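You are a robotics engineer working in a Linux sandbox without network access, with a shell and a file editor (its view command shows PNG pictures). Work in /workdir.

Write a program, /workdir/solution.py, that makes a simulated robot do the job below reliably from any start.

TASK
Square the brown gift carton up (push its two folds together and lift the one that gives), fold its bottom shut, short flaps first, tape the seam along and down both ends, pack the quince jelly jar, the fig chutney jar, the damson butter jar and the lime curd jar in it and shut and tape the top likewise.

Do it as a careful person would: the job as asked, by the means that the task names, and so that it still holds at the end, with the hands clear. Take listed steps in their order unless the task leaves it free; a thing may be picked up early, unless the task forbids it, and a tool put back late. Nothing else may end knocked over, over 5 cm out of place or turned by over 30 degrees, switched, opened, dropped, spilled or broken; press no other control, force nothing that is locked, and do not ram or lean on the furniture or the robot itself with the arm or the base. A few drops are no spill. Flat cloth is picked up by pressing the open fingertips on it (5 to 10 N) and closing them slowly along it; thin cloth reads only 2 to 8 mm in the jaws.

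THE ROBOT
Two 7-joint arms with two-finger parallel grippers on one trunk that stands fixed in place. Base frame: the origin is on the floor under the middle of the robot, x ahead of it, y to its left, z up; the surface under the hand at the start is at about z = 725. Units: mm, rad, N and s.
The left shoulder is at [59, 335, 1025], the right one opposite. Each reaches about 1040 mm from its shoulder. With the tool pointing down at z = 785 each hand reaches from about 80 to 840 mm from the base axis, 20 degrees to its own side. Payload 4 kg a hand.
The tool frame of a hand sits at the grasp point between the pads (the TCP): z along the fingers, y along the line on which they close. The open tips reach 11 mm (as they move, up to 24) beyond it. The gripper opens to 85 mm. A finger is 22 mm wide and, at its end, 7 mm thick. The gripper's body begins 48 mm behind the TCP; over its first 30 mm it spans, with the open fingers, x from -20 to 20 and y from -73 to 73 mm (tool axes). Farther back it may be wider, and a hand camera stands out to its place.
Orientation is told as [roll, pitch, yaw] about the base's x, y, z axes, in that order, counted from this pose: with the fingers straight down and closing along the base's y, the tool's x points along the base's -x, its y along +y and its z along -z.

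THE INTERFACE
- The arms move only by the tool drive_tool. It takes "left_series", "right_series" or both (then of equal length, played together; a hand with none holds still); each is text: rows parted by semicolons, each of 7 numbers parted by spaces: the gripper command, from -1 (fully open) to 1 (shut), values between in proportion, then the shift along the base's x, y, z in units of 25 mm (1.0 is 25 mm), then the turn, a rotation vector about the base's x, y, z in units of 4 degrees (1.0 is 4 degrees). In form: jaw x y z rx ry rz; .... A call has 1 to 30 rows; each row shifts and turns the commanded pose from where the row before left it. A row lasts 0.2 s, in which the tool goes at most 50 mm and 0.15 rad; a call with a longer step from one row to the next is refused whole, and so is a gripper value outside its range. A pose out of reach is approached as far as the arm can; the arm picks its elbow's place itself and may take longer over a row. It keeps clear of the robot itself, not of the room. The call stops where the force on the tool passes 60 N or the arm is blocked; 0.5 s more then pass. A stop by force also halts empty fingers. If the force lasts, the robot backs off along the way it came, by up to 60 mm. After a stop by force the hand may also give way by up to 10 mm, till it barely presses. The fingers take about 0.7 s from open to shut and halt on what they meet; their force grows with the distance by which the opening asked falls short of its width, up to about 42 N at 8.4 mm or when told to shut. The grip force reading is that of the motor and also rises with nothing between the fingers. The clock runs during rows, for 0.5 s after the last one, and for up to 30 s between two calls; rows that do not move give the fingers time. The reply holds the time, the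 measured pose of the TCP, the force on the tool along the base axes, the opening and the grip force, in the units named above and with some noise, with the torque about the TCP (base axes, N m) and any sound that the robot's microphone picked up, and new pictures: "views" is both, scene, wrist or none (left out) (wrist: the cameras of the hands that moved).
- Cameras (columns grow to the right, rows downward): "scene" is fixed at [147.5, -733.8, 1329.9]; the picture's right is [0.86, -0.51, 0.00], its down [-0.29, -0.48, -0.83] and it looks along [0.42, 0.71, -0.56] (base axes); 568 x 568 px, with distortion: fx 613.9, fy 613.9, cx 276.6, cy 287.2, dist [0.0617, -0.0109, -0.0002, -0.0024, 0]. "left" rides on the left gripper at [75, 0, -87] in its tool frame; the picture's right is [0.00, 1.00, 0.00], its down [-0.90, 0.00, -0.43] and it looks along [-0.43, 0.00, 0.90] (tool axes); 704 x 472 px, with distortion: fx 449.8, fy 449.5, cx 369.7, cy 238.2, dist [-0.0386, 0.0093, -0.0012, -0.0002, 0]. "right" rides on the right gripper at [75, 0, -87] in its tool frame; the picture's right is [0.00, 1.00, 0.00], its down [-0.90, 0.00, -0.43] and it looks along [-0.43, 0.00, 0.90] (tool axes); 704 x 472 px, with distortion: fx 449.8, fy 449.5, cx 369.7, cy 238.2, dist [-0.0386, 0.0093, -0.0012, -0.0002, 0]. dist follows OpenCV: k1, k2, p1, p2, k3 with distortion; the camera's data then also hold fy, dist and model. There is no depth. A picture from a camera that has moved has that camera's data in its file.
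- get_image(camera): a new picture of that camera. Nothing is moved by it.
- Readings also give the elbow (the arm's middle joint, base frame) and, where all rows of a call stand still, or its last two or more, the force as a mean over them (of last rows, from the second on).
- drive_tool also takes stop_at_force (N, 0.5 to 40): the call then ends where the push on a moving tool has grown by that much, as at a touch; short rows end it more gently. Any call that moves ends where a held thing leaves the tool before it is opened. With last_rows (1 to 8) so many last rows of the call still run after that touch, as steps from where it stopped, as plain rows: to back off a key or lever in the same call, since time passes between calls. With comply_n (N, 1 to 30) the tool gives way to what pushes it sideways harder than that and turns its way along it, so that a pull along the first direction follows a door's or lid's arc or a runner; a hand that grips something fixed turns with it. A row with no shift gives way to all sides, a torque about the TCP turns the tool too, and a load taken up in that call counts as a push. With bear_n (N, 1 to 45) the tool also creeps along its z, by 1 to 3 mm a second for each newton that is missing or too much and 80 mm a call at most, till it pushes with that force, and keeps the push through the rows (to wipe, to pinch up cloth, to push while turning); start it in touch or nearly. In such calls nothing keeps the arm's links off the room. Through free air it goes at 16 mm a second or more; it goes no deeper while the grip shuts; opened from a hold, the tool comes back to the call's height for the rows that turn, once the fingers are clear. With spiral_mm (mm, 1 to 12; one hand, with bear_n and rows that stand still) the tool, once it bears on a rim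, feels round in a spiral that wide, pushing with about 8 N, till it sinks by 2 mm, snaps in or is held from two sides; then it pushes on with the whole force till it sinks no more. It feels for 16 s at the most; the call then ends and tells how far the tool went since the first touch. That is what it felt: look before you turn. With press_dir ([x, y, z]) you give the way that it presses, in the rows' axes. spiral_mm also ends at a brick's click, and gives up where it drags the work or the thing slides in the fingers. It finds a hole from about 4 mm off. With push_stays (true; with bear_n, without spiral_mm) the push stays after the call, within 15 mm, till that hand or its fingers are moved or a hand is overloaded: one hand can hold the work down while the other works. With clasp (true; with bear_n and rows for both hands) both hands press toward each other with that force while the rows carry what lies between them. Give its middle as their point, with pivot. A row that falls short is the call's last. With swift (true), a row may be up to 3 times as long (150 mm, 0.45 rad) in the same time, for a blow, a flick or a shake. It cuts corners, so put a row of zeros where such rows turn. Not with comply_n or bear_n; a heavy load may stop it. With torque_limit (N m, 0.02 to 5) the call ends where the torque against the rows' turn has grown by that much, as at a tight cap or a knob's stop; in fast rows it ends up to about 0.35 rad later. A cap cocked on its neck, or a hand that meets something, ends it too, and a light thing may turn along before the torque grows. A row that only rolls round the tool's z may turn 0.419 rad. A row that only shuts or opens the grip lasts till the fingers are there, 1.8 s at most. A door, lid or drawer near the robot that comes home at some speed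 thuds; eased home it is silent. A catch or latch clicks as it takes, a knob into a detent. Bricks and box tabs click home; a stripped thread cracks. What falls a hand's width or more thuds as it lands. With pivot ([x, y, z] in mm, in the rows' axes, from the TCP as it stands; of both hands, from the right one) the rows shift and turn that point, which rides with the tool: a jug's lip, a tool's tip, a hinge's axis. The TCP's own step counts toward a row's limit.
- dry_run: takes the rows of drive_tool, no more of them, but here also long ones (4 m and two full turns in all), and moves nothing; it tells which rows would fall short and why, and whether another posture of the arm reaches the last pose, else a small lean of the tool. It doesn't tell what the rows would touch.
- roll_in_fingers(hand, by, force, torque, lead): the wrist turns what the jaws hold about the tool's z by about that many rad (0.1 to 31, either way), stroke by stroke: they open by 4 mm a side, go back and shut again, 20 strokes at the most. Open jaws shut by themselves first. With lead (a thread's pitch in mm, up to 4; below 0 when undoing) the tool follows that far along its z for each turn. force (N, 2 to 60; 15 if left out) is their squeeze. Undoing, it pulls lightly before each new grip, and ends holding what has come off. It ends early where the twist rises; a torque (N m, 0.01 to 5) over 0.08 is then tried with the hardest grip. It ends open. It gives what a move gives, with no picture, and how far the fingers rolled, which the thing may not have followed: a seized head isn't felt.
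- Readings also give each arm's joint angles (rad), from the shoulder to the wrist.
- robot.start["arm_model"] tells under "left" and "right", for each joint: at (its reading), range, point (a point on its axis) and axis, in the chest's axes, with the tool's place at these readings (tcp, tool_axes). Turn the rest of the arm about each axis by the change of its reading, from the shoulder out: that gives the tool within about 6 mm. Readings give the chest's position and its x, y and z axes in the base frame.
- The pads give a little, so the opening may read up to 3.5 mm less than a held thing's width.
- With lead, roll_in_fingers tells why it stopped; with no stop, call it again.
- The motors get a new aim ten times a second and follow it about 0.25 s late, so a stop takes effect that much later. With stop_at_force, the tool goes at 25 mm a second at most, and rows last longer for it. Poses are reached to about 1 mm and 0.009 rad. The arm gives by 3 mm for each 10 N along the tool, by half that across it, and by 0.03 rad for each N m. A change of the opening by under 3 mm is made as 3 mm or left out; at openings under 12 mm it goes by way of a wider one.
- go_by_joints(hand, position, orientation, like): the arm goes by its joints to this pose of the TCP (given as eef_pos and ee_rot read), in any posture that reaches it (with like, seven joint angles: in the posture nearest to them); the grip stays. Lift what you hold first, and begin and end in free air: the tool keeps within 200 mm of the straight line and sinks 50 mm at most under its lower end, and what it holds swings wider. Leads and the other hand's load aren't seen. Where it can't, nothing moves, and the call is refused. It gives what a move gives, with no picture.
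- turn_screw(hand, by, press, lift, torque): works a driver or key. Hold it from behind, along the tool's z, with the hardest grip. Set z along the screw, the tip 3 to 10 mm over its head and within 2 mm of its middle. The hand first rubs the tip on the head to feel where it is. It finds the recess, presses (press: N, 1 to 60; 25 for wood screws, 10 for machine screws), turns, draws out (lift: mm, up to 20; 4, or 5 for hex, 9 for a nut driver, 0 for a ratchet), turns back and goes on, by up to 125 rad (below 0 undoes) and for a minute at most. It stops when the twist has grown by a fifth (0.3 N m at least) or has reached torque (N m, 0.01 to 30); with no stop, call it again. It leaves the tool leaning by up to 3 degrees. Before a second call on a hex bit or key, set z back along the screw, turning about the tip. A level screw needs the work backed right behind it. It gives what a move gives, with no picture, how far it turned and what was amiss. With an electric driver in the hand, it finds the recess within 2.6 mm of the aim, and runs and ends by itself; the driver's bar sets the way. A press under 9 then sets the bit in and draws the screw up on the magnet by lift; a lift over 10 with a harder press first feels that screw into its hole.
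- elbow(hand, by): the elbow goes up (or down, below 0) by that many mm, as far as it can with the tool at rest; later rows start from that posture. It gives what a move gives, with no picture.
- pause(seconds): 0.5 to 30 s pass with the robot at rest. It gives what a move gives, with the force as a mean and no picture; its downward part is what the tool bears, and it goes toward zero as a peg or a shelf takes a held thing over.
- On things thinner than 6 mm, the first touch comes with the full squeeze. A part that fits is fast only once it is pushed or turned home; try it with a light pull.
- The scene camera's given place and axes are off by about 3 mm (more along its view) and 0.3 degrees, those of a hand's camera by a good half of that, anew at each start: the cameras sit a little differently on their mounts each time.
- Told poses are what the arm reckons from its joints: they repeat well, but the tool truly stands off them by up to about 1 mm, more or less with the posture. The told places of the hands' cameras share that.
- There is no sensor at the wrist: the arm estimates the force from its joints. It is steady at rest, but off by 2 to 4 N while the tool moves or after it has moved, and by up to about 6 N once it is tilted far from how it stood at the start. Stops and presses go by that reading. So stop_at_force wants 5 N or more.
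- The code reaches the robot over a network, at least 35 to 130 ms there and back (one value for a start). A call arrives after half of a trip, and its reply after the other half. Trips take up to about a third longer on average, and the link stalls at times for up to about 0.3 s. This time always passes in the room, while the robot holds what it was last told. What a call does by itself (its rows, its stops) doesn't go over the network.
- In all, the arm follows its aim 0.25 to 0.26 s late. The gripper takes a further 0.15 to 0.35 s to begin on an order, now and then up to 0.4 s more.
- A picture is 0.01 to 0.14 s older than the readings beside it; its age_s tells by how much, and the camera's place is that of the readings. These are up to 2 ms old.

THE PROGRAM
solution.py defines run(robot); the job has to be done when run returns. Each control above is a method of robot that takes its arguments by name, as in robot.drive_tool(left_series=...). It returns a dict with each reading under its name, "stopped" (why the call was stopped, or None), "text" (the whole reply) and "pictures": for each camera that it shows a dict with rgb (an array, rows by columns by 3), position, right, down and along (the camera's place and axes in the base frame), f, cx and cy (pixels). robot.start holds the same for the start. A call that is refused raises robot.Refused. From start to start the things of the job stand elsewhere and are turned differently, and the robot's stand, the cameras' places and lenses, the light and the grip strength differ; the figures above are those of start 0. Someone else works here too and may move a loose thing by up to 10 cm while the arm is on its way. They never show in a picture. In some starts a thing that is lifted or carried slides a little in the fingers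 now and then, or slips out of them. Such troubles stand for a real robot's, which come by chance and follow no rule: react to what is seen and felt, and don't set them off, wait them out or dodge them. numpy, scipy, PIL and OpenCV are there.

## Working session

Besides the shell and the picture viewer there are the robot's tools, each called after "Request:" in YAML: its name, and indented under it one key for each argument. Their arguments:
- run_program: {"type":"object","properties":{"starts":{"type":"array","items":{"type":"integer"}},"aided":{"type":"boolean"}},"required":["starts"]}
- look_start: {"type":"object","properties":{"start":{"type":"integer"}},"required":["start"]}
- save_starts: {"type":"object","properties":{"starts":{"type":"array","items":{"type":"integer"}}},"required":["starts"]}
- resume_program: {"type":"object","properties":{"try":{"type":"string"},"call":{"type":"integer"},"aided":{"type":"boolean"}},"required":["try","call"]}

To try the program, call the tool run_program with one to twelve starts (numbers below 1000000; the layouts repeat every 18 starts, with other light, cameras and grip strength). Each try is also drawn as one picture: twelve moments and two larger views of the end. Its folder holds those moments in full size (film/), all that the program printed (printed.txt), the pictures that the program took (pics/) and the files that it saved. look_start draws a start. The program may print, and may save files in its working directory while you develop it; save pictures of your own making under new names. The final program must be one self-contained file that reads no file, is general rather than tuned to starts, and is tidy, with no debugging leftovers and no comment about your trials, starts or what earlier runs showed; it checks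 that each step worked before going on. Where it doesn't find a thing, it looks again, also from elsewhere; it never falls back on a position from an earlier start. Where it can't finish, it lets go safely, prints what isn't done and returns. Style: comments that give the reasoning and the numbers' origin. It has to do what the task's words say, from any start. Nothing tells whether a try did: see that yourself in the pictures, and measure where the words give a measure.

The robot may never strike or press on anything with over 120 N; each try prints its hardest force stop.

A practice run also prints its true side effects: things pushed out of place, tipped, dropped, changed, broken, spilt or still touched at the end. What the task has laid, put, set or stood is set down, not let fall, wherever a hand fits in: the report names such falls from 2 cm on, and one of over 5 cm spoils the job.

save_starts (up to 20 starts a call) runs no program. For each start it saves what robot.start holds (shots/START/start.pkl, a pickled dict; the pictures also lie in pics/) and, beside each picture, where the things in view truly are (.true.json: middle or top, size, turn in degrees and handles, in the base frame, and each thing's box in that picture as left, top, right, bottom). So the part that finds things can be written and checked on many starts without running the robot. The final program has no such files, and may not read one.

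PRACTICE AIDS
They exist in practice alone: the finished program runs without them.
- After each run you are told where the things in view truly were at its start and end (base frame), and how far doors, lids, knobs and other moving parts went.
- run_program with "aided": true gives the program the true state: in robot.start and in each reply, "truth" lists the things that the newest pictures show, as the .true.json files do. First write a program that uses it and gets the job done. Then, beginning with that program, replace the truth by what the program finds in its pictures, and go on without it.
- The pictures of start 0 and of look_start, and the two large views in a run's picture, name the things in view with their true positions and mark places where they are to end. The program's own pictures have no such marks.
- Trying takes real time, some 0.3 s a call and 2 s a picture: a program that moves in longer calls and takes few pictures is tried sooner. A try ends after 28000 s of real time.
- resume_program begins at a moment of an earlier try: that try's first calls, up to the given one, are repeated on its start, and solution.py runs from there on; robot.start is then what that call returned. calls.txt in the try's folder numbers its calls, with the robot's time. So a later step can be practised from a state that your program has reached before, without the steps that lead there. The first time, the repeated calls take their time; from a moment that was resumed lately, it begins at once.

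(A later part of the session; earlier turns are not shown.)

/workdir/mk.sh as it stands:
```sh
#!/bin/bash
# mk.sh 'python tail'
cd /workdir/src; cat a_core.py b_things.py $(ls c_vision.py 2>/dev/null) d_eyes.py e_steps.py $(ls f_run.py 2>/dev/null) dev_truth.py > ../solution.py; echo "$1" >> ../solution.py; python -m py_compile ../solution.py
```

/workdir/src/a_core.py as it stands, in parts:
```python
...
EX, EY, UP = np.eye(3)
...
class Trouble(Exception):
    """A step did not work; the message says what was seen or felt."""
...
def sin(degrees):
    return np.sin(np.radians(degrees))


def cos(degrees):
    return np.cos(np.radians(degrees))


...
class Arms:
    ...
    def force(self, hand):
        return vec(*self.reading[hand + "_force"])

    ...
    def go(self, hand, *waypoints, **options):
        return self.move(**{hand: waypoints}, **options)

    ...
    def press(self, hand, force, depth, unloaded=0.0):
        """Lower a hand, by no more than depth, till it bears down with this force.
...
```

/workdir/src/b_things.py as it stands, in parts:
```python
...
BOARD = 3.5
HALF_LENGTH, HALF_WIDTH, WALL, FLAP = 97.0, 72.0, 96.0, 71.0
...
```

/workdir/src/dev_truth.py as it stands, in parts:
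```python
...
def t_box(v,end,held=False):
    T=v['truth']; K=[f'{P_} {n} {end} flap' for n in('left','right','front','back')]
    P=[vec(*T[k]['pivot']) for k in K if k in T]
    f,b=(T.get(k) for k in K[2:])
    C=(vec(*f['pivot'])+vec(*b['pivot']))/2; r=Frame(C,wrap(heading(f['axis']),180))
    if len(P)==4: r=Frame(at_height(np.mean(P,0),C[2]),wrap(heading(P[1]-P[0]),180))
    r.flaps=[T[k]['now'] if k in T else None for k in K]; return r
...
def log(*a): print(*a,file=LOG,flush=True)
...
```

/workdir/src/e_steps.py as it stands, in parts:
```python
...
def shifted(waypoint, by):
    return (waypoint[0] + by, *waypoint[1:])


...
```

Request:
run_program:
  starts: [2,15,1]
  aided: true

```text
start 2: the program ran to its end; ended at 418 s after 183 calls; force stops 1, the hardest at 77 N; side effects: pc carton back bottom is still touched; picture: runs/048_start2/film.png
truly, at the start (base frame, mm): brown gift carton middle [513.0, -157.0, 727.0], turned 177.0 degrees; quince jelly jar middle [432.0, 168.0, 760.0], turned 179.0 degrees; brown gift carton inside top [515.0, -115.0, 798.0], turned 177.0 degrees; fig chutney jar middle [347.0, 153.0, 760.0], turned -172.0 degrees; damson butter jar middle [448.0, 80.0, 760.0], turned -163.0 degrees; lime curd jar middle [364.0, 64.0, 760.0], turned -154.0 degrees; brown gift carton left top flap middle [535.0, -238.0, 733.0], turned to 0.0 degrees (shut 90.0, open 0.0); brown gift carton left wall middle [538.0, -158.0, 733.0], turned to 2.0 degrees (shut 90.0, open 0.0); brown gift carton front top flap middle [509.0, -241.0, 727.0], turned to 0.0 degrees (shut 90.0, open 0.0); yellow jar tray middle [398.0, 116.0, 731.0], turned -169.0 degrees; brown gift carton back top flap middle [369.0,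 -234.0, 736.0], turned to 0.0 degrees (shut 90.0, open 0.0); brown gift carton back wall middle [373.0, -150.0, 736.0], turned to 178.0 degrees (shut 90.0, open 0.0); brown gift carton left bottom flap middle [542.0, -78.0, 733.0], turned to 0.0 degrees (shut 90.0, open 0.0); brown gift carton front bottom flap middle [517.0, -73.0, 727.0], turned to 0.0 degrees (shut 90.0, open 0.0); brown gift carton back bottom flap middle [377.0, -66.0, 736.0], turned to 0.0 degrees (shut 90.0, open 0.0); parcel leaflet middle [830.0, -250.0, 858.0], turned -90.0 degrees
truly, at the end (base frame, mm): brown gift carton middle [607.0, 243.0, 931.0], turned 90.0 degrees; quince jelly jar middle [432.0, 168.0, 760.0], turned 179.0 degrees; brown gift carton inside top [541.0, 239.0, 981.0], turned 90.0 degrees; fig chutney jar middle [347.0, 153.0, 760.0], turned -172.0 degrees; damson butter jar middle [448.0, 80.0, 760.0], turned -163.0 degrees; lime curd jar middle [364.0, 64.0, 760.0], turned -154.0 degrees; brown gift carton back bottom flap middle [470.0, 233.0, 1030.0], turned to -7.6 degrees (shut 90.0, open 0.0); brown gift carton left bottom flap middle [541.0, 177.0, 979.0], turned to 86.0 degrees (shut 90.0, open 0.0); brown gift carton back wall middle [464.0, 241.0, 947.0], turned to 89.6 degrees (shut 90.0, open 0.0); brown gift carton front bottom flap middle [589.0, 236.0, 1005.0], turned to 48.1 degrees (shut 90.0, open 0.0); brown gift carton left wall middle [535.0, 146.0, 929.0], turned to 90.4 degrees (shut 90.0, open 0.0); brown gift carton right bottom flap middle [542.0, 299.0, 991.0], turned to 87.0 degrees (shut 90.0, open 0.0); brown gift carton right wall middle [536.0, 339.0, 949.0], turned to 90.4 degrees (shut 90.0, open 0.0); brown gift carton back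 top flap middle [455.0, 250.0, 865.0], turned to 1.2 degrees (shut 90.0, open 0.0); brown gift carton left top flap middle [526.0, 155.0, 850.0], turned to 1.0 degrees (shut 90.0, open 0.0); brown gift carton front top flap middle [597.0, 252.0, 848.0], turned to 1.2 degrees (shut 90.0, open 0.0)
truly, parts that move: brown gift carton left top flap turns from 90 (shut) to 0 (open) degrees: 0 at the start, 0 to 1.3 on the way, 1 at the end; brown gift carton left wall turns from 90 (shut) to 0 (open) degrees: 2 at the start, 2 to 135 on the way, 90.4 at the end; brown gift carton front top flap turns from 90 (shut) to 0 (open) degrees: 0 at the start, 0 to 3.8 on the way, 1.2 at the end; brown gift carton back top flap turns from 90 (shut) to 0 (open) degrees: 0 at the start, -2.6 to 8.1 on the way, 1.2 at the end; brown gift carton back wall turns from 90 (shut) to 0 (open) degrees: 178 at the start, 45 to 178 on the way, 89.6 at the end; brown gift carton left bottom flap turns from 90 (shut) to 0 (open) degrees: 0 at the start, 0 to 102.1 on the way, 86 at the end; brown gift carton front bottom flap turns from 90 (shut) to 0 (open) degrees: 0 at the start, -1.5 to 89.4 on the way, 48.1 at the end; brown gift carton back bottom flap turns from 90 (shut) to 0 (open) degrees: 0 at the start, -8.9 to 7.4 on the way, -7.6 at the end
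survey [] call 0 t 0.0
line_up [] call 7 t 23.2
push_folds [] call 51 t 101.2
stand_up [] call 70 t 138.6
fold ['bottom'] call 94 t 193.0
tape ['bottom'] call 124 t 285.4
TROUBLE a move was stopped: stopped in row 13 (left hand): the force on the tool passed its limit at 77 N (the readings are from after the stop) (hand on the other arm); the commanded pose is now the measured one

start 15: the program ran to its end; ended at 392 s after 169 calls; force stops 0; side effects: pc carton back bottom is still touched; picture: runs/048_start15/film.png
truly, at the start (base frame, mm): brown gift carton middle [444.0, -229.0, 727.0], turned -91.0 degrees; quince jelly jar middle [600.0, -14.0, 760.0], turned 96.0 degrees; brown gift carton inside top [402.0, -228.0, 798.0], turned -91.0 degrees; fig chutney jar middle [574.0, 68.0, 760.0], turned 105.0 degrees; damson butter jar middle [514.0, -41.0, 760.0], turned 114.0 degrees; lime curd jar middle [488.0, 40.0, 760.0], turned 123.0 degrees; brown gift carton back wall middle [441.0, -369.0, 736.0], turned to 178.0 degrees (shut 90.0, open 0.0); brown gift carton left wall middle [444.0, -204.0, 733.0], turned to 2.0 degrees (shut 90.0, open 0.0); brown gift carton left top flap middle [524.0, -206.0, 733.0], turned to 0.0 degrees (shut 90.0, open 0.0); brown gift carton back top flap middle [524.0, -371.0, 736.0], turned to 0.0 degrees (shut 90.0, open 0.0); brown gift carton front top flap middle [528.0, -231.0, 727.0], turned to 0.0 degrees (shut 90.0, open 0.0); brown gift carton left bottom flap middle [365.0, -202.0, 733.0], turned to 0.0 degrees (shut 90.0, open 0.0); brown gift carton back bottom flap middle [357.0, -367.0, 736.0], turned to 0.0 degrees (shut 90.0, open 0.0); brown gift carton front bottom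 flap middle [360.0, -227.0, 727.0], turned to 0.0 degrees (shut 90.0, open 0.0); yellow jar tray middle [544.0, 13.0, 731.0], turned 108.0 degrees; red tape gun middle [417.0, -553.0, 754.0], turned -2.0 degrees
truly, at the end (base frame, mm): brown gift carton middle [563.0, 180.0, 887.0], turned 92.0 degrees; quince jelly jar middle [538.0, 36.0, 760.0], turned 134.0 degrees; brown gift carton inside top [517.0, 185.0, 955.0], turned 92.0 degrees; fig chutney jar middle [548.0, 85.0, 760.0], turned 109.0 degrees; damson butter jar middle [514.0, -41.0, 760.0], turned 114.0 degrees; lime curd jar middle [488.0, 40.0, 760.0], turned 124.0 degrees; brown gift carton back bottom flap middle [455.0, 212.0, 1024.0], turned to -24.9 degrees (shut 90.0, open 0.0); brown gift carton left bottom flap middle [534.0, 130.0, 980.0], turned to 52.7 degrees (shut 90.0, open 0.0); brown gift carton back wall middle [434.0, 203.0, 945.0], turned to 99.2 degrees (shut 90.0, open 0.0); brown gift carton right bottom flap middle [522.0, 270.0, 972.0], turned to 46.1 degrees (shut 90.0, open 0.0); brown gift carton left wall middle [502.0, 95.0, 926.0], turned to 80.8 degrees (shut 90.0, open 0.0); brown gift carton front bottom flap middle [620.0, 187.0, 930.0], turned to -63.8 degrees (shut 90.0, open 0.0); brown gift carton right wall middle [495.0, 288.0, 906.0], turned to 80.8 degrees (shut 90.0, open 0.0); brown gift carton back top flap middle [398.0, 194.0, 870.0], turned to 0.2 degrees (shut 90.0, open 0.0); brown gift carton left top flap middle [468.0, 87.0, 854.0], turned to -0.1 degrees (shut 90.0, open 0.0); brown gift carton front top flap middle [527.0, 171.0, 811.0], turned to -0.2 degrees (shut 90.0, open 0.0)
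truly, parts that move: brown gift carton back wall turns from 90 (shut) to 0 (open) degrees: 178 at the start, 45 to 178 on the way, 99.2 at the end; brown gift carton left wall turns from 90 (shut) to 0 (open) degrees: 2 at the start, 2 to 135 on the way, 80.8 at the end; brown gift carton left top flap turns from 90 (shut) to 0 (open) degrees: 0 at the start, -0.1 to 0 on the way, -0.1 at the end; brown gift carton back top flap turns from 90 (shut) to 0 (open) degrees: 0 at the start, -2.6 to 8.2 on the way, 0.2 at the end; brown gift carton front top flap turns from 90 (shut) to 0 (open) degrees: 0 at the start, -0.4 to 3.7 on the way, -0.2 at the end; brown gift carton left bottom flap turns from 90 (shut) to 0 (open) degrees: 0 at the start, 0 to 97.7 on the way, 52.7 at the end; brown gift carton back bottom flap turns from 90 (shut) to 0 (open) degrees: 0 at the start, -29.1 to 10 on the way, -24.9 at the end; brown gift carton front bottom flap turns from 90 (shut) to 0 (open) degrees: 0 at the start, -64.1 to 88.7 on the way, -63.8 at the end
survey [] call 0 t 0.0
line_up [] call 8 t 23.6
push_folds [] call 34 t 68.0
stand_up [] call 55 t 109.0
fold ['bottom'] call 79 t 166.4
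tape ['bottom'] call 110 t 260.7
TROUBLE the right hand did not get to its aim

start 1: the program ran to its end; ended at 277 s after 118 calls; force stops 0; side effects: pc carton back bottom is still touched; picture: runs/048_start1/film.png
truly, at the start (base frame, mm): brown gift carton middle [585.0, -184.0, 727.0], turned -84.0 degrees; quince jelly jar middle [600.0, 128.0, 760.0], turned 160.0 degrees; brown gift carton inside top [543.0, -189.0, 798.0], turned -84.0 degrees; fig chutney jar middle [515.0, 140.0, 760.0], turned 169.0 degrees; damson butter jar middle [588.0, 39.0, 760.0], turned 178.0 degrees; lime curd jar middle [502.0, 51.0, 760.0], turned -173.0 degrees; brown gift carton back bottom flap middle [516.0, -332.0, 736.0], turned to 0.0 degrees (shut 90.0, open 0.0); brown gift carton front bottom flap middle [501.0, -193.0, 727.0], turned to 0.0 degrees (shut 90.0, open 0.0); brown gift carton left bottom flap middle [502.0, -168.0, 733.0], turned to 0.0 degrees (shut 90.0, open 0.0); brown gift carton right bottom flap middle [523.0, -357.0, 729.0], turned to -0.0 degrees (shut 90.0, open 0.0); brown gift carton back wall middle [600.0, -323.0, 736.0], turned to 178.0 degrees (shut 90.0, open 0.0); brown gift carton left wall middle [582.0, -159.0, 733.0], turned to 2.0 degrees (shut 90.0, open 0.0); brown gift carton right wall middle [602.0, -348.0, 729.0], turned to 2.0 degrees (shut 90.0, open 0.0); yellow jar tray middle [551.0, 89.0, 731.0], turned 172.0 degrees; brown gift carton back top flap middle [683.0, -314.0, 736.0], turned to 0.0 degrees (shut 90.0, open 0.0); brown gift carton left top flap middle [661.0, -151.0, 733.0], turned to 0.0 degrees (shut 90.0, open 0.0)
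truly, at the end (base frame, mm): brown gift carton middle [475.0, -310.0, 844.0], turned 14.0 degrees; quince jelly jar middle [600.0, 128.0, 760.0], turned 160.0 degrees; brown gift carton inside top [458.0, -240.0, 886.0], turned 14.0 degrees; fig chutney jar middle [515.0, 140.0, 760.0], turned 169.0 degrees; damson butter jar middle [588.0, 39.0, 760.0], turned 178.0 degrees; lime curd jar middle [502.0, 51.0, 760.0], turned -173.0 degrees; brown gift carton back bottom flap middle [447.0, -171.0, 928.0], turned to 4.1 degrees (shut 90.0, open 0.0); brown gift carton left bottom flap middle [402.0, -255.0, 889.0], turned to 88.5 degrees (shut 90.0, open 0.0); brown gift carton back wall middle [447.0, -169.0, 844.0], turned to 92.5 degrees (shut 90.0, open 0.0); brown gift carton left wall middle [367.0, -262.0, 844.0], turned to 87.5 degrees (shut 90.0, open 0.0); brown gift carton front bottom flap middle [469.0, -284.0, 916.0], turned to 48.7 degrees (shut 90.0, open 0.0); brown gift carton right bottom flap middle [520.0, -223.0, 892.0], turned to 84.5 degrees (shut 90.0, open 0.0); brown gift carton right wall middle [555.0, -216.0, 844.0], turned to 87.5 degrees (shut 90.0, open 0.0); brown gift carton left top flap middle [367.0, -262.0, 764.0], turned to -0.0 degrees (shut 90.0, open 0.0); brown gift carton front top flap middle [475.0, -308.0, 760.0], turned to 3.4 degrees (shut 90.0, open 0.0); brown gift carton right top flap middle [555.0, -216.0, 764.0], turned to -0.0 degrees (shut 90.0, open 0.0)
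truly, parts that move: brown gift carton back bottom flap turns from 90 (shut) to 0 (open) degrees: 0 at the start, -2.4 to 4.4 on the way, 4.1 at the end; brown gift carton front bottom flap turns from 90 (shut) to 0 (open) degrees: 0 at the start, -1.5 to 88.9 on the way, 48.7 at the end; brown gift carton left bottom flap turns from 90 (shut) to 0 (open) degrees: 0 at the start, 0 to 99.9 on the way, 88.5 at the end; brown gift carton right bottom flap turns from 90 (shut) to 0 (open) degrees: -0 at the start, -1.7 to 98.4 on the way, 84.5 at the end; brown gift carton back wall turns from 90 (shut) to 0 (open) degrees: 178 at the start, 45 to 178 on the way, 92.5 at the end; brown gift carton left wall turns from 90 (shut) to 0 (open) degrees: 2 at the start, 2 to 135 on the way, 87.5 at the end; brown gift carton right wall turns from 90 (shut) to 0 (open) degrees: 2 at the start, 2 to 135 on the way, 87.5 at the end; brown gift carton back top flap turns from 90 (shut) to 0 (open) degrees: 0 at the start, -2.7 to 0.8 on the way, -2.4 at the end
survey [] call 0 t 0.0
line_up [] call 7 t 23.6
push_folds [] call 33 t 67.8
stand_up [] call 53 t 106.3
fold ['bottom'] call 77 t 161.2
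tape ['bottom'] call 109 t 258.0
TROUBLE the tape gun is not to be seen
```

```bash
cd /workdir; sed -n '/== stand_up/,$p' runs/048_start1/log.txt | tail -n +12 | cut -c1-230; sed -n '/== tape/,$p' runs/048_start15/log.txt | cut -c1-250 | head -40
```

```text
[63] 127 stand_up:562 L*(414,-226,856) F2,-4,2 w3.6 R(480,-430,1080) F-1,2,2 w85.3 Ty0.02
[64] 132 stand_up:571 L*(530,-240,1012) F4,1,-1 w3.6 R(480,-430,1080) F-0,0,1 w85.3 Ty0.04
[65] 134 stand_up:581 L(530,-240,1012) F2,-2,-1 w3.6 R*(404,-262,1082) F0,1,0 w55.1 Ty0.16
[66] 136 stand_up:582 L(530,-240,1012) F2,-1,-0 w3.6 R*(404,-221,1012) F2,2,1 w55.1 Ty0.17
[67] 138 stand_up:583 L(534,-240,1013) F6,-4,-2 w3.6 R*(402,-220,1012) F-4,5,1 w3.6 Ty0.1
[68] 142 stand_up:585 L(529,-248,1012) F7,-18,-3 w4.0 R*(434,-387,1013) F-2,19,4 w3.6 Ty-0.11
[69] 146 stand_up:586 L(529,-248,1012) F7,-18,-3 w4.0 R(434,-387,1013) F-2,19,3 w4.0 Ty-0.07
[70] 148 stand_up:587 L(530,-240,1012) F-0,-2,0 w3.6 R*(388,-295,1012) F1,3,0 w3.6 Ty-0.25
[71] 150 stand_up:588 L(530,-240,1012) F3,-1,-0 w3.6 R*(387,-294,1012) F2,2,2 w40.0 Ty0.31
[72] 151 stand_up:589 L(530,-240,1012) F3,-1,0 w3.6 R*(386,-335,1082) F1,2,0 w40.0 Ty0.09
[73] 153 stand_up:590 L(530,-240,1012) F3,-2,0 w3.6 R*(481,-480,1101) F0,0,1 w40.0 Ty0.15
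[74] 156 stand_up:593 L*(475,-129,949) F2,-1,-2 w3.6 R(481,-480,1101) F0,0,-1 w40.0 Ty0.24
[75] 158 stand_up:594 L*(475,-129,944) F-1,-2,0 w3.6 R(481,-480,1101) F0,0,-1 w40.0 Ty0.22 stopped in row 4 (left hand): the force on the tool changed by as much as was asked; the commanded pose now lies on the row's line, as far 
[76] 160 stand_up:595 L*(475,-129,944) F-1,-2,-0 w40.0 R(481,-480,1101) F0,0,-1 w40.0 Ty0.21
[77] 161 stand_up:596 L*(433,-129,1016) F3,-1,-1 w40.0 R(481,-480,1100) F0,0,-1 w40.0 Ty0.22
== fold ['bottom'] 77
[78] 162 rest:420 L(433,-129,1016) F3,-1,-1 w40.0 R*(480,-430,1079) F-0,1,-1 w40.0 Ty0.01
[79] 163 rest:420 L(433,-129,1016) F3,-0,-2 w40.0 R*(480,-430,1080) F1,2,-0 w40.0 Ty0.15
[80] 166 rest:421 L*(449,151,1080) F1,-1,-0 w40.0 R(480,-430,1080) F1,1,1 w40.0 Ty0.16
[81] 178 rest:421 L*(450,150,1080) F-0,-1,-1 w40.0 R(480,-430,1080) F-1,2,2 w40.0 Ty-0.15
[82] 180 fold:605 L(450,150,1080) F-0,-2,-1 w40.0 R*(465,-231,1162) F0,1,0 w85.3 Ty-0.09
find_open_box ('bottom',) true [456.0, -200.0, 892.0] -0.6 flaps=[-0.0, -1.5, 1.0, 0.1]
[83] 183 fold:606 L(450,150,1080) F-1,-0,-2 w40.0 R*(480,-429,1081) F-1,2,2 w85.3 Ty0.02
[84] 189 fold:606 L(450,150,1080) F-0,-1,-3 w40.0 R*(480,-430,1080) F-0,2,1 w85.3 Ty0.18
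[85] 193 fold:613 L*(320,-198,963) F0,-1,1 w0.0 R*(592,-201,965) F-2,1,-1 w0.0 Ty-0.15
[86] 196 fold:614 L*(400,-198,910) F-0,0,4 w0.0 R*(514,-201,910) F-3,2,5 w0.0 Ty-0.07
[87] 203 fold:615 L(400,-198,910) F-0,-0,4 w0.0 R(514,-201,910) F-3,2,4 w0.0 Ty-0.07
[88] 204 fold:616 L*(380,-198,968) F0,1,-1 w0.0 R*(532,-201,969) F1,-0,0 w0.0 Ty0.21
[89] 209 fold:623 L(379,-199,969) F-1,-1,0 w0.0 R*(489,-340,963) F-1,2,1 w0.0 Ty0.16
[90] 216 fold:627 L*(434,-141,1027) F2,-0,-2 w85.3 R(489,-341,964) F-1,2,1 w0.0 Ty0.17
[91] 219 fold:627 L*(456,-174,960) F1,-0,0 w85.3 R(489,-340,964) F-1,3,0 w0.0 Ty0.15
[92] 221 fold:630 L*(456,-176,895) F0,-2,6 w85.7 R(489,-340,964) F-1,3,0 w0.0 Ty0.16
[93] 226 fold:631 L(456,-176,895) F0,-3,5 w85.3 R*(492,-238,923) F1,4,8 w0.0 Ty0.04
[94] 228 fold:640 L*(456,-147,997) F2,-0,0 w85.3 R(492,-238,923) F2,4,7 w0.0 Ty0.01
[95] 235 fold:642 L*(397,-39,1021) F0,-1,-0 w76.0 R(492,-238,922) F2,4,6 w0.0 Ty0.01
[96] 238 fold:642 L*(406,-121,967) F0,-1,2 w76.0 R(492,-238,922) F2,4,6 w0.0 Ty0.0
[97] 241 fold:645 L*(405,-198,920) F1,2,3 w50.4 R(491,-239,921) F-0,0,6 w0.0 Ty-0.08
[98] 242 fold:647 L*(405,-198,919) F0,2,4 w50.4 R(491,-239,921) F-0,-0,6 w0.0 Ty-0.07
[99] 243 fold:647 L*(405,-198,918) F0,1,4 w50.4 R(491,-239,921) F-0,-0,6 w0.0 Ty-0.08
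[100] 244 fold:647 L*(404,-198,917) F-0,2,5 w50.4 R(491,-239,921) F-0,-0,6 w0.0 Ty-0.09
[101] 245 fold:647 L*(404,-198,917) F1,1,7 w50.4 R(491,-239,921) F-0,-0,6 w0.0 Ty-0.08
[102] 246 fold:647 L*(404,-198,917) F1,2,8 w50.4 R(491,-239,921) F-0,-0,6 w0.0 Ty-0.07
[103] 247 fold:647 L*(404,-199,917) F0,2,11 w50.4 R(491,-239,921) F-0,-0,6 w0.0 Ty-0.09
[104] 248 fold:647 L*(404,-199,917) F0,2,12 w50.4 R(491,-239,921) F0,-0,6 w0.0 Ty-0.06
[105] 249 fold:647 L*(405,-199,917) F0,2,14 w50.4 R(491,-239,921) F0,-0,6 w0.0 Ty-0.07
[106] 250 fold:649 L(405,-200,917) F0,1,13 w50.4 R*(489,-291,1017) F-0,2,1 w0.0 Ty-0.02
[107] 254 fold:650 L(405,-200,917) F1,0,12 w50.4 R*(564,-350,1083) F0,1,0 w0.0 Ty0.19
[108] 257 fold:651 L(405,-200,917) F1,0,12 w50.4 R*(516,-230,1052) F1,2,1 w85.3 Ty0.24
find_shut_box ('bottom',) true [461.0, -239.8, 892.0] 13.7 flaps=[88.5, 84.6, 49.1, 4.1]
[109] 258 fold:651 L(405,-200,917) F1,0,12 w50.4 R*(521,-270,1052) F0,2,2 w85.3 Ty0.17
find_shut_box ('bottom',) true [461.0, -239.8, 892.0] 13.7 flaps=[88.5, 84.6, 49.1, 4.1]
== tape ['bottom'] 109
[110] 260 take_gun:655 L(405,-200,917) F1,0,12 w50.4 R*(480,-429,1081) F-0,1,1 w85.3 Ty0.11
[111] 265 take_gun:655 L(405,-200,917) F1,0,12 w50.4 R*(480,-430,1080) F0,2,-1 w85.3 Ty0.2
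[112] 266 take_gun:656 L(405,-200,917) F0,-0,13 w50.4 R*(487,-542,1046) F-1,1,2 w85.3 Ty-0.07
find_gun () true None
[113] 268 take_gun:656 L(405,-200,917) F0,-0,12 w50.4 R*(487,-542,1137) F2,-0,1 w85.3 Ty0.49
find_gun () true None
[114] 269 take_gun:656 L(405,-200,917) F0,0,13 w50.4 R*(416,-612,1136) F1,1,1 w85.3 Ty0.26
find_gun () true None
[115] 272 take_gun:656 L(405,-200,917) F0,0,13 w50.4 R*(547,-473,1137) F1,2,-1 w85.3 Ty0.21
find_gun () true None
[116] 274 take_gun:656 L(405,-200,917) F0,0,13 w50.4 R*(547,-632,1106) F-0,1,1 w85.3 Ty0.06
find_gun () true None
[117] 276 take_gun:656 L(405,-200,917) F0,-0,12 w50.4 R*(417,-471,1107) F1,0,0 w85.3 Ty0.12
find_gun () true None
TROUBLE the tape gun is not to be seen
== tape ['bottom'] 110
[111] 263 take_gun:655 L(405,-223,917) F-1,2,13 w50.4 R*(480,-429,1081) F-1,-0,-0 w85.1 Ty-0.07
[112] 267 take_gun:655 L(405,-223,917) F-0,2,13 w50.4 R*(480,-430,1080) F2,0,1 w85.1 Ty0.29
[113] 269 take_gun:656 L(405,-223,917) F-1,2,13 w50.4 R*(392,-553,1047) F0,1,2 w85.1 Ty0.15
find_gun () true [417.0, -553.0, 754.0] -2.0 
[114] 271 take_gun:656 L(405,-223,917) F-1,2,13 w50.4 R*(392,-552,877) F-1,1,0 w85.1 Ty0.01
find_gun () true [417.0, -553.0, 754.0] -2.0 
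[115] 272 take_gun:658 L(405,-223,917) F-2,2,14 w50.4 R*(366,-568,814) F-1,-0,0 w50.0 Ty-0.24
[116] 274 take_gun:659 L(405,-223,917) F-1,2,13 w50.4 R*(367,-569,754) F0,0,-1 w50.0 Ty0.0
[117] 276 take_gun:660 L(405,-223,917) F-1,2,13 w50.4 R*(367,-569,754) F-2,0,-0 w22.0 Ty-0.41
[118] 283 take_gun:662 L(405,-223,917) F-1,2,13 w50.4 R*(417,-534,954) F4,-1,-8 w22.0 Ty0.11
[119] 285 take_gun:662 L(405,-223,917) F-1,2,13 w50.4 R*(500,-419,1050) F0,-1,-7 w22.0 Ty0.07
[120] 287 roll_tape:686 L(405,-223,917) F-1,2,13 w50.4 R*(652,-211,1137) F2,-1,-6 w22.0 Ty-0.1
[121] 290 roll_tape:687 L(405,-223,917) F-1,2,14 w50.4 R*(652,-210,1030) F2,-3,-3 w22.0 Ty-0.1
[122] 291 roll_tape:690 L(405,-223,917) F-1,2,13 w50.4 R*(644,-212,1030) F5,-2,-6 w22.0 Ty-0.38
[123] 292 roll_tape:690 L(405,-223,917) F-2,2,13 w50.4 R*(641,-213,1031) F8,-1,-5 w22.0 Ty-0.69
[124] 293 roll_tape:690 L(405,-223,917) F-1,1,13 w50.4 R*(639,-214,1031) F8,0,-5 w22.0 Ty-0.8
[125] 294 roll_tape:690 L(405,-223,917) F-2,1,13 w50.4 R*(637,-215,1032) F7,-1,-5 w22.4 Ty-0.86
[126] 295 roll_tape:690 L(404,-224,917) F-2,1,13 w50.4 R*(634,-216,1032) F9,-2,-6 w22.4 Ty-1.09
[127] 296 roll_tape:694 L(404,-224,917) F-3,1,14 w50.4 R*(633,-217,1043) F7,-1,-7 w22.4 Ty-1.01
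[128] 298 roll_tape:694 L(404,-224,917) F-3,1,13 w50.4 R*(634,-216,1055) F7,-2,-6 w22.4 Ty-0.87
[129] 299 roll_tape:694 L(404,-224,917) F-3,0,14 w50.4 R*(633,-216,1066) F8,-2,-6 w22.4 Ty-0.9
[130] 304 roll_tape:695 L(405,-223,917) F-1,1,14 w50.4 R*(583,-230,1095) F4,-2,-4 w22.0 Ty-0.25
[131] 306 roll_tape:697 L(405,-223,917) F-1,1,13 w50.4 R*(567,-234,1096) F6,-1,-1 w22.0 Ty-0.24
[132] 308 roll_tape:697 L(405,-223,917) F-1,1,14 w50.4 R*(543,-241,1094) F4,-2,-3 w22.0 Ty0.01
[133] 310 roll_tape:697 L(405,-223,917) F-1,1,14 w50.4 R*(519,-247,1094) F3,-2,-4 w22.0 Ty0.09
[134] 312 roll_tape:701 L*(384,-220,921) F3,2,2 w3.6 R(519,-247,1094) F3,-2,-5 w22.0 Ty-0.03
[135] 313 roll_tape:702 L*(384,-220,919) F3,2,2 w3.6 R(519,-247,1094) F3,-1,-5 w22.0 Ty-0.03
[136] 314 roll_tape:702 L*(385,-220,918) F2,3,3 w3.6 R(519,-247,1094) F3,-2,-5 w22.0 Ty-0.04
[137] 315 roll_tape:702 L*(384,-220,916) F4,3,1 w3.6 R(519,-247,1094) F3,-2,-5 w22.0 Ty-0.03
[138] 316 roll_tape:702 L*(384,-220,915) F2,3,1 w3.6 R(519,-247,1094) F3,-2,-5 w22.0 Ty-0.04
[139] 317 roll_tape:702 L*(384,-220,914) F2,2,2 w3.6 R(519,-247,1094) F3,-2,-5 w22.0 Ty-0.03
[140] 318 roll_tape:702 L*(384,-220,912) F2,2,3 w3.6 R(519,-247,1094) F3,-2,-5 w22.0 Ty-0.04
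[141] 319 roll_tape:702 L*(384,-220,911) F2,1,2 w3.6 R(519,-247,1094) F3,-2,-6 w22.0 Ty-0.03
[142] 321 roll_tape:702 L*(384,-220,909) F3,1,3 w3.6 R(519,-247,1094) F3,-2,-5 w22.0 Ty-0.04
[143] 322 roll_tape:702 L*(384,-220,907) F3,1,3 w3.6 R(519,-247,1094) F3,-2,-5 w22.0 Ty-0.04
[144] 323 roll_tape:702 L*(384,-220,906) F2,3,3 w3.6 R(519,-247,1094) F3,-2,-6 w22.0 Ty-0.05
[145] 326 roll_tape:705 L(384,-220,906) F2,3,2 w3.6 R*(446,-267,1094) F4,-1,-6 w22.0 Ty0.09
[146] 330 roll_tape:705 L(384,-220,906) F2,2,3 w3.6 R*(375,-286,1081) F4,0,-5 w22.0 Ty0.11
[147] 333 roll_tape:705 L(384,-220,906) F2,2,3 w3.6 R*(320,-300,1065) F1,-2,-6 w22.0 Ty0.16
```

View /workdir/runs/048_start1/film.png

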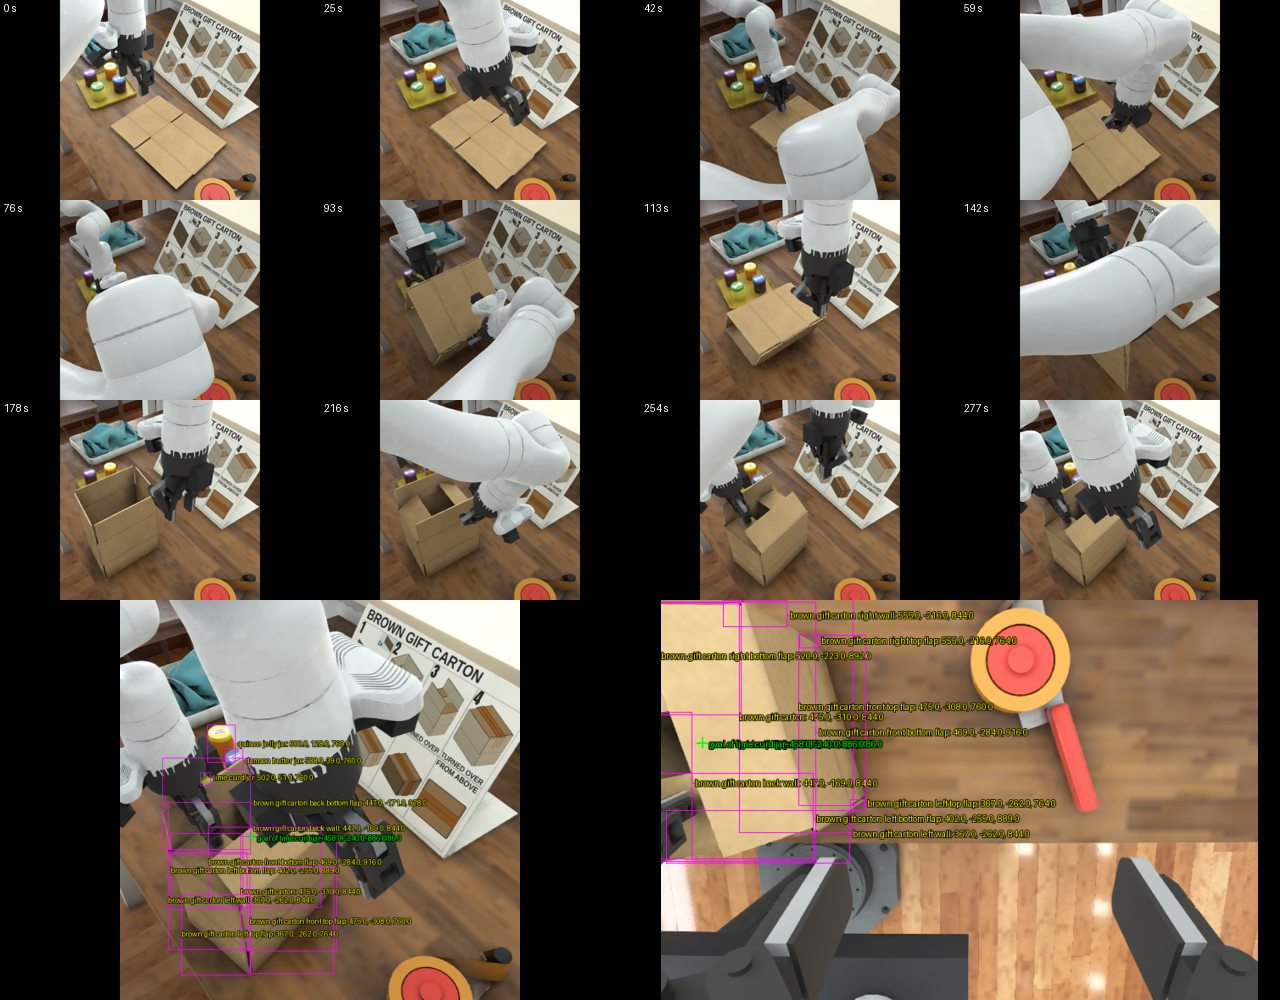

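```bash
cd /workdir; cat > dev/ed.py <<'EOF'
class F:
    def __init__(s,f): s.f='/workdir/src/'+f; s.s=open(s.f).read()
    def __call__(s,a,b):
        assert s.s.count(a)==1,(s.s.count(a),a); s.s=s.s.replace(a,b); open(s.f,'w').write(s.s); return s
    def between(s,a,b,new):
        i=s.s.index(a); j=s.s.index(b,i) if b else len(s.s); s.s=s.s[:i]+new+s.s[j:]; open(s.f,'w').write(s.s); return s
EOF
python - <<'EOF'
exec(open('dev/ed.py').read())
r=F('e_steps.py')
r('''        arms.go("right", *right_flap, step=8)
''','''        unloaded = arms.force("right")[2]
        arms.go("right", *right_flap, step=8, rest=1)
        # Folding the last flap takes some 5 N sideways, which only this press holds the box against.
        if arms.press("right", 19, depth=12, unloaded=unloaded) < 12:
            raise Trouble("the right hand does not feel its long flap")
''')
r('''            point = (-58, HALF_WIDTH - 47 * sin(angle) + BOARD / 2 * cos(angle) - 25,
                     47 * cos(angle) + BOARD / 2 * sin(angle))
''','''            radius = 60 - 13 * sin(max(angle, 0))
            point = (-58, HALF_WIDTH - radius * sin(angle) + BOARD / 2 * cos(angle) - 25,
                     radius * cos(angle) + BOARD / 2 * sin(angle))
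''')
r('''shifted(over, 80 * UP), shifted(over, 12 * UP), rest=1)''','''shifted(over, 70 * UP), over, rest=1)''')
r("np.linspace(corner, 140, 9)","np.linspace(corner, 137, 9)")
r("np.linspace(140, 92, 6)","np.linspace(137, 92, 6)")
r("step=4, stop_at_force=9)","step=4, stop_at_force=12)")
r=F('dev_truth.py')
r('''    g=v['truth'].get('red tape gun')
''','''    g=v['truth'].get('red tape gun') or SEEN.get('red tape gun')
''')
r("s.Refused=r.Refused; s.T={}","s.Refused=r.Refused; s.T=SEEN")
r("P_='brown gift carton'\n","P_='brown gift carton'; SEEN={}\n")
r('''TRUE=dict(find_flat=t_flat,find_tube=t_tube,find_open_box=t_box,find_shut_box=t_box,''','''def t_shut(v,end,held=False):
    r=t_box(v,end); log('flaps',r.flaps)
    return r if min(f for f in r.flaps if f is not None)>80 else None
TRUE=dict(find_flat=t_flat,find_tube=t_tube,find_open_box=t_box,find_shut_box=t_shut,''')
EOF
./mk.sh 'def run(robot): dev_run(robot,ALL)'; sed -n '/== line_up/,/== push/p' runs/048_start2/log.txt | grep -v "slide:4[6-9][0-9] .*XX" | grep -E "find|slide:(49[0-9])" | cut -c1-150; grep -n "fold:" runs/048_start2/log.txt | sed -n '9,14p' | cut -c1-160
```

```text
find_flat () true [443.1, -153.3, 725.0] -93.0 
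find_flat () true [443.0, -153.8, 725.0] -92.9 
find_flat () true [455.0, -213.3, 725.0] -46.2 
find_flat () true [499.8, -215.0, 725.0] -0.6 
121:[107] 247 fold:627 L*(434,-140,1028) F0,2,-0 w85.2 R(490,-340,962) F-1,1,2 w0.0 Ty-0.32
122:[108] 250 fold:627 L*(456,-175,960) F1,1,-0 w85.2 R(490,-340,962) F-1,0,2 w0.0 Ty-0.26
123:[109] 252 fold:630 L*(457,-175,896) F1,1,5 w85.6 R(490,-340,962) F-1,0,2 w0.0 Ty-0.26
124:[110] 257 fold:631 L(457,-175,895) F1,1,4 w85.6 R*(492,-238,922) F-0,2,9 w0.0 Ty-0.61
125:[111] 258 fold:640 L*(457,-145,998) F-1,2,0 w84.8 R(492,-238,922) F-0,2,9 w0.0 Ty-0.63
126:[112] 265 fold:642 L*(397,-38,1021) F-1,-1,-0 w76.0 R(492,-238,922) F-0,2,8 w0.0 Ty-0.62
```

Request:
run_program:
  starts: [2,15,1]
  aided: true

```text
start 2: the program ran to its end; ended at 877 s after 358 calls; force stops 0; side effects: none; picture: runs/049_start2/film.png
truly, at the start (base frame, mm): brown gift carton middle [513.0, -157.0, 727.0], turned 177.0 degrees; quince jelly jar middle [432.0, 168.0, 760.0], turned 179.0 degrees; brown gift carton inside top [515.0, -115.0, 798.0], turned 177.0 degrees; fig chutney jar middle [347.0, 153.0, 760.0], turned -172.0 degrees; damson butter jar middle [448.0, 80.0, 760.0], turned -163.0 degrees; lime curd jar middle [364.0, 64.0, 760.0], turned -154.0 degrees; brown gift carton left top flap middle [535.0, -238.0, 733.0], turned to 0.0 degrees (shut 90.0, open 0.0); brown gift carton left wall middle [538.0, -158.0, 733.0], turned to 2.0 degrees (shut 90.0, open 0.0); brown gift carton front top flap middle [509.0, -241.0, 727.0], turned to 0.0 degrees (shut 90.0, open 0.0); yellow jar tray middle [398.0, 116.0, 731.0], turned -169.0 degrees; brown gift carton back top flap middle [369.0, -234.0, 736.0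], turned to 0.0 degrees (shut 90.0, open 0.0); brown gift carton back wall middle [373.0, -150.0, 736.0], turned to 178.0 degrees (shut 90.0, open 0.0); brown gift carton left bottom flap middle [542.0, -78.0, 733.0], turned to 0.0 degrees (shut 90.0, open 0.0); brown gift carton front bottom flap middle [517.0, -73.0, 727.0], turned to 0.0 degrees (shut 90.0, open 0.0); brown gift carton back bottom flap middle [377.0, -66.0, 736.0], turned to 0.0 degrees (shut 90.0, open 0.0); parcel leaflet middle [830.0, -250.0, 858.0], turned -90.0 degrees
truly, at the end (base frame, mm): brown gift carton middle [483.0, -268.0, 775.0], turned -177.0 degrees; lime curd jar middle [430.0, -199.0, 763.0], turned -151.0 degrees; brown gift carton front top flap middle [481.0, -232.0, 823.0], turned to 90.3 degrees (shut 90.0, open 0.0); brown gift carton right top flap middle [415.0, -198.0, 819.0], turned to 90.0 degrees (shut 90.0, open 0.0); brown gift carton back top flap middle [471.0, -161.0, 823.0], turned to 90.3 degrees (shut 90.0, open 0.0); brown gift carton left top flap middle [537.0, -195.0, 819.0], turned to 90.0 degrees (shut 90.0, open 0.0); brown gift carton right wall middle [379.0, -201.0, 775.0], turned to 87.2 degrees (shut 90.0, open 0.0); brown gift carton back wall middle [469.0, -125.0, 775.0], turned to 92.8 degrees (shut 90.0, open 0.0); brown gift carton left wall middle [573.0, -191.0, 775.0], turned to 87.2 degrees (shut 90.0, open 0.0); brown gift carton back bottom flap middle [471.0, -161.0, 727.0], turned to 90.0 degrees (shut 90.0, open 0.0); yellow jar tray middle [398.0, 116.0, 731.0], turned -169.0 degrees; parcel leaflet middle [830.0, -250.0, 858.0], turned -90.0 degrees; red tape gun middle [479.0, -554.0, 754.0], turned 0.0 degrees; teal shorts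 middle [660.0, 363.0, 761.0], its own corners (two of the hem, then the upper outer ends) [[621.0, 315.0, 730.0], [731.0, 335.0, 730.0], [748.0, 312.0, 754.0], [618.0, 272.0, 734.0]], the middle of its top edge [746.0, 355.0, 774.0], 20% lying open
truly, parts that move: brown gift carton left top flap turns from 90 (shut) to 0 (open) degrees: 0 at the start, 0 to 99.8 on the way, 90 at the end; brown gift carton left wall turns from 90 (shut) to 0 (open) degrees: 2 at the start, 2 to 135 on the way, 87.2 at the end; brown gift carton front top flap turns from 90 (shut) to 0 (open) degrees: 0 at the start, -66.8 to 90.6 on the way, 90.3 at the end; brown gift carton back top flap turns from 90 (shut) to 0 (open) degrees: 0 at the start, -65.6 to 90.4 on the way, 90.3 at the end; brown gift carton back wall turns from 90 (shut) to 0 (open) degrees: 178 at the start, 45 to 178 on the way, 92.8 at the end; brown gift carton left bottom flap turns from 90 (shut) to 0 (open) degrees: 0 at the start, 0 to 99.7 on the way, 89.7 at the end; brown gift carton front bottom flap turns from 90 (shut) to 0 (open) degrees: 0 at the start, -1.5 to 90.6 on the way, 90 at the end; brown gift carton back bottom flap turns from 90 (shut) to 0 (open) degrees: 0 at the start, -3.1 to 90.3 on the way, 90 at the end
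survey [] call 0 t 0.0
line_up [] call 7 t 23.2
push_folds [] call 50 t 103.4
stand_up [] call 71 t 144.3
fold ['bottom'] call 95 t 200.5
tape ['bottom'] call 133 t 302.9
turn_over [] call 187 t 428.1
spread_flaps [] call 195 t 451.7
pack ['quince jelly', 0, -37, 270] call 206 t 498.1
pack ['fig chutney', 0, 37, 90] call 221 t 539.2
pack ['damson butter', 46, 0, 0] call 236 t 577.5
pack ['lime curd', -46, 0, 180] call 251 t 611.7
fold ['top'] call 266 t 648.6
tape ['top'] call 304 t 752.0

start 15: the program ran to its end; ended at 293 s after 137 calls; force stops 0; side effects: pc carton back bottom is still touched; pc carton front bottom is still touched; picture: runs/049_start15/film.png
truly, at the start (base frame, mm): brown gift carton middle [444.0, -229.0, 727.0], turned -91.0 degrees; quince jelly jar middle [600.0, -14.0, 760.0], turned 96.0 degrees; brown gift carton inside top [402.0, -228.0, 798.0], turned -91.0 degrees; fig chutney jar middle [574.0, 68.0, 760.0], turned 105.0 degrees; damson butter jar middle [514.0, -41.0, 760.0], turned 114.0 degrees; lime curd jar middle [488.0, 40.0, 760.0], turned 123.0 degrees; brown gift carton back wall middle [441.0, -369.0, 736.0], turned to 178.0 degrees (shut 90.0, open 0.0); brown gift carton left wall middle [444.0, -204.0, 733.0], turned to 2.0 degrees (shut 90.0, open 0.0); brown gift carton left top flap middle [524.0, -206.0, 733.0], turned to 0.0 degrees (shut 90.0, open 0.0); brown gift carton back top flap middle [524.0, -371.0, 736.0], turned to 0.0 degrees (shut 90.0, open 0.0); brown gift carton front top flap middle [528.0, -231.0, 727.0], turned to 0.0 degrees (shut 90.0, open 0.0); brown gift carton left bottom flap middle [365.0, -202.0, 733.0], turned to 0.0 degrees (shut 90.0, open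 0.0); brown gift carton back bottom flap middle [357.0, -367.0, 736.0], turned to 0.0 degrees (shut 90.0, open 0.0); brown gift carton front bottom flap middle [360.0, -227.0, 727.0], turned to 0.0 degrees (shut 90.0, open 0.0); yellow jar tray middle [544.0, 13.0, 731.0], turned 108.0 degrees; red tape gun middle [417.0, -553.0, 754.0], turned -2.0 degrees
truly, at the end (base frame, mm): brown gift carton middle [450.0, -295.0, 844.0], turned -2.0 degrees; quince jelly jar middle [600.0, -14.0, 760.0], turned 96.0 degrees; brown gift carton inside top [453.0, -223.0, 886.0], turned -2.0 degrees; fig chutney jar middle [574.0, 68.0, 760.0], turned 105.0 degrees; damson butter jar middle [514.0, -41.0, 760.0], turned 114.0 degrees; lime curd jar middle [488.0, 40.0, 760.0], turned 123.0 degrees; brown gift carton left bottom flap middle [395.0, -223.0, 888.0], turned to 90.0 degrees (shut 90.0, open 0.0); brown gift carton front bottom flap middle [451.0, -259.0, 892.0], turned to 90.3 degrees (shut 90.0, open 0.0); brown gift carton right bottom flap middle [517.0, -224.0, 888.0], turned to 90.0 degrees (shut 90.0, open 0.0); brown gift carton back bottom flap middle [460.0, -187.0, 892.0], turned to 89.4 degrees (shut 90.0, open 0.0); brown gift carton left wall middle [359.0, -220.0, 844.0], turned to 87.3 degrees (shut 90.0, open 0.0); brown gift carton right wall middle [553.0, -226.0, 844.0], turned to 87.3 degrees (shut 90.0, open 0.0); brown gift carton back wall middle [461.0, -151.0, 844.0], turned to 92.7 degrees (shut 90.0, open 0.0); brown gift carton left top flap middle [359.0, -220.0, 764.0], turned to -0.0 degrees (shut 90.0, open 0.0); brown gift carton front top flap middle [450.0, -294.0, 760.0], turned to 1.2 degrees (shut 90.0, open 0.0); brown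 gift carton back top flap middle [461.0, -152.0, 760.0], turned to 0.6 degrees (shut 90.0, open 0.0)
truly, parts that move: brown gift carton back wall turns from 90 (shut) to 0 (open) degrees: 178 at the start, 45 to 178 on the way, 92.7 at the end; brown gift carton left wall turns from 90 (shut) to 0 (open) degrees: 2 at the start, 2 to 135 on the way, 87.3 at the end; brown gift carton left top flap turns from 90 (shut) to 0 (open) degrees: 0 at the start, 0 to 0 on the way, -0 at the end; brown gift carton back top flap turns from 90 (shut) to 0 (open) degrees: 0 at the start, -0.2 to 1.1 on the way, 0.6 at the end; brown gift carton front top flap turns from 90 (shut) to 0 (open) degrees: 0 at the start, 0 to 1.3 on the way, 1.2 at the end; brown gift carton left bottom flap turns from 90 (shut) to 0 (open) degrees: 0 at the start, 0 to 99.7 on the way, 90 at the end; brown gift carton back bottom flap turns from 90 (shut) to 0 (open) degrees: 0 at the start, -2.4 to 89.4 on the way, 89.4 at the end; brown gift carton front bottom flap turns from 90 (shut) to 0 (open) degrees: 0 at the start, -1.5 to 90.6 on the way, 90.3 at the end
survey [] call 0 t 0.0
line_up [] call 8 t 23.8
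push_folds [] call 56 t 102.2
stand_up [] call 77 t 142.7
fold ['bottom'] call 101 t 198.8
TROUBLE the left hand does not feel the long flaps

start 1: the program ran to its end; ended at 839 s after 341 calls; force stops 0; side effects: none; picture: runs/049_start1/film.png
truly, at the start (base frame, mm): brown gift carton middle [585.0, -184.0, 727.0], turned -84.0 degrees; quince jelly jar middle [600.0, 128.0, 760.0], turned 160.0 degrees; brown gift carton inside top [543.0, -189.0, 798.0], turned -84.0 degrees; fig chutney jar middle [515.0, 140.0, 760.0], turned 169.0 degrees; damson butter jar middle [588.0, 39.0, 760.0], turned 178.0 degrees; lime curd jar middle [502.0, 51.0, 760.0], turned -173.0 degrees; brown gift carton back bottom flap middle [516.0, -332.0, 736.0], turned to 0.0 degrees (shut 90.0, open 0.0); brown gift carton front bottom flap middle [501.0, -193.0, 727.0], turned to 0.0 degrees (shut 90.0, open 0.0); brown gift carton left bottom flap middle [502.0, -168.0, 733.0], turned to 0.0 degrees (shut 90.0, open 0.0); brown gift carton right bottom flap middle [523.0, -357.0, 729.0], turned to -0.0 degrees (shut 90.0, open 0.0); brown gift carton back wall middle [600.0, -323.0, 736.0], turned to 178.0 degrees (shut 90.0, open 0.0); brown gift carton left wall middle [582.0, -159.0, 733.0], turned to 2.0 degrees (shut 90.0, open 0.0); brown gift carton right wall middle [602.0, -348.0, 729.0], turned to 2.0 degrees (shut 90.0, open 0.0); yellow jar tray middle [551.0, 89.0, 731.0], turned 172.0 degrees; brown gift carton back top flap middle [683.0, -314.0, 736.0], turned to 0.0 degrees (shut 90.0, open 0.0); brown gift carton left top flap middle [661.0, -151.0, 733.0], turned to 0.0 degrees (shut 90.0, open 0.0)
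truly, at the end (base frame, mm): brown gift carton middle [472.0, -271.0, 775.0], turned -180.0 degrees; lime curd jar middle [423.0, -198.0, 763.0], turned -172.0 degrees; brown gift carton front top flap middle [472.0, -235.0, 823.0], turned to 90.3 degrees (shut 90.0, open 0.0); brown gift carton back top flap middle [466.0, -163.0, 823.0], turned to 90.3 degrees (shut 90.0, open 0.0); brown gift carton right top flap middle [408.0, -198.0, 819.0], turned to 90.0 degrees (shut 90.0, open 0.0); brown gift carton left top flap middle [530.0, -200.0, 819.0], turned to 90.0 degrees (shut 90.0, open 0.0); brown gift carton right wall middle [372.0, -199.0, 775.0], turned to 87.2 degrees (shut 90.0, open 0.0); brown gift carton back wall middle [465.0, -127.0, 775.0], turned to 92.8 degrees (shut 90.0, open 0.0); brown gift carton left wall middle [566.0, -198.0, 775.0], turned to 87.2 degrees (shut 90.0, open 0.0); brown gift carton back bottom flap middle [466.0, -163.0, 727.0], turned to 90.0 degrees (shut 90.0, open 0.0); yellow jar tray middle [551.0, 89.0, 731.0], turned 172.0 degrees; red tape gun middle [514.0, -544.0, 754.0], turned 20.0 degrees
truly, parts that move: brown gift carton back bottom flap turns from 90 (shut) to 0 (open) degrees: 0 at the start, -3 to 90.3 on the way, 90 at the end; brown gift carton front bottom flap turns from 90 (shut) to 0 (open) degrees: 0 at the start, -1.5 to 90.6 on the way, 90 at the end; brown gift carton left bottom flap turns from 90 (shut) to 0 (open) degrees: 0 at the start, 0 to 98 on the way, 89.7 at the end; brown gift carton right bottom flap turns from 90 (shut) to 0 (open) degrees: -0 at the start, -4.2 to 99.1 on the way, 89.7 at the end; brown gift carton back wall turns from 90 (shut) to 0 (open) degrees: 178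 at the start, 45 to 178 on the way, 92.8 at the end; brown gift carton left wall turns from 90 (shut) to 0 (open) degrees: 2 at the start, 2 to 135 on the way, 87.2 at the end; brown gift carton right wall turns from 90 (shut) to 0 (open) degrees: 2 at the start, 2 to 135 on the way, 87.2 at the end; brown gift carton back top flap turns from 90 (shut) to 0 (open) degrees: 0 at the start, -64.1 to 90.3 on the way, 90.3 at the end
survey [] call 0 t 0.0
line_up [] call 7 t 23.6
push_folds [] call 34 t 70.3
stand_up [] call 55 t 109.8
fold ['bottom'] call 79 t 167.5
tape ['bottom'] call 116 t 270.5
turn_over [] call 171 t 399.6
spread_flaps [] call 179 t 422.4
pack ['quince jelly', 0, -37, 270] call 190 t 466.0
pack ['fig chutney', 0, 37, 90] call 205 t 504.4
pack ['damson butter', 46, 0, 0] call 220 t 540.4
pack ['lime curd', -46, 0, 180] call 235 t 572.7
fold ['top'] call 250 t 610.3
tape ['top'] call 288 t 712.1
```

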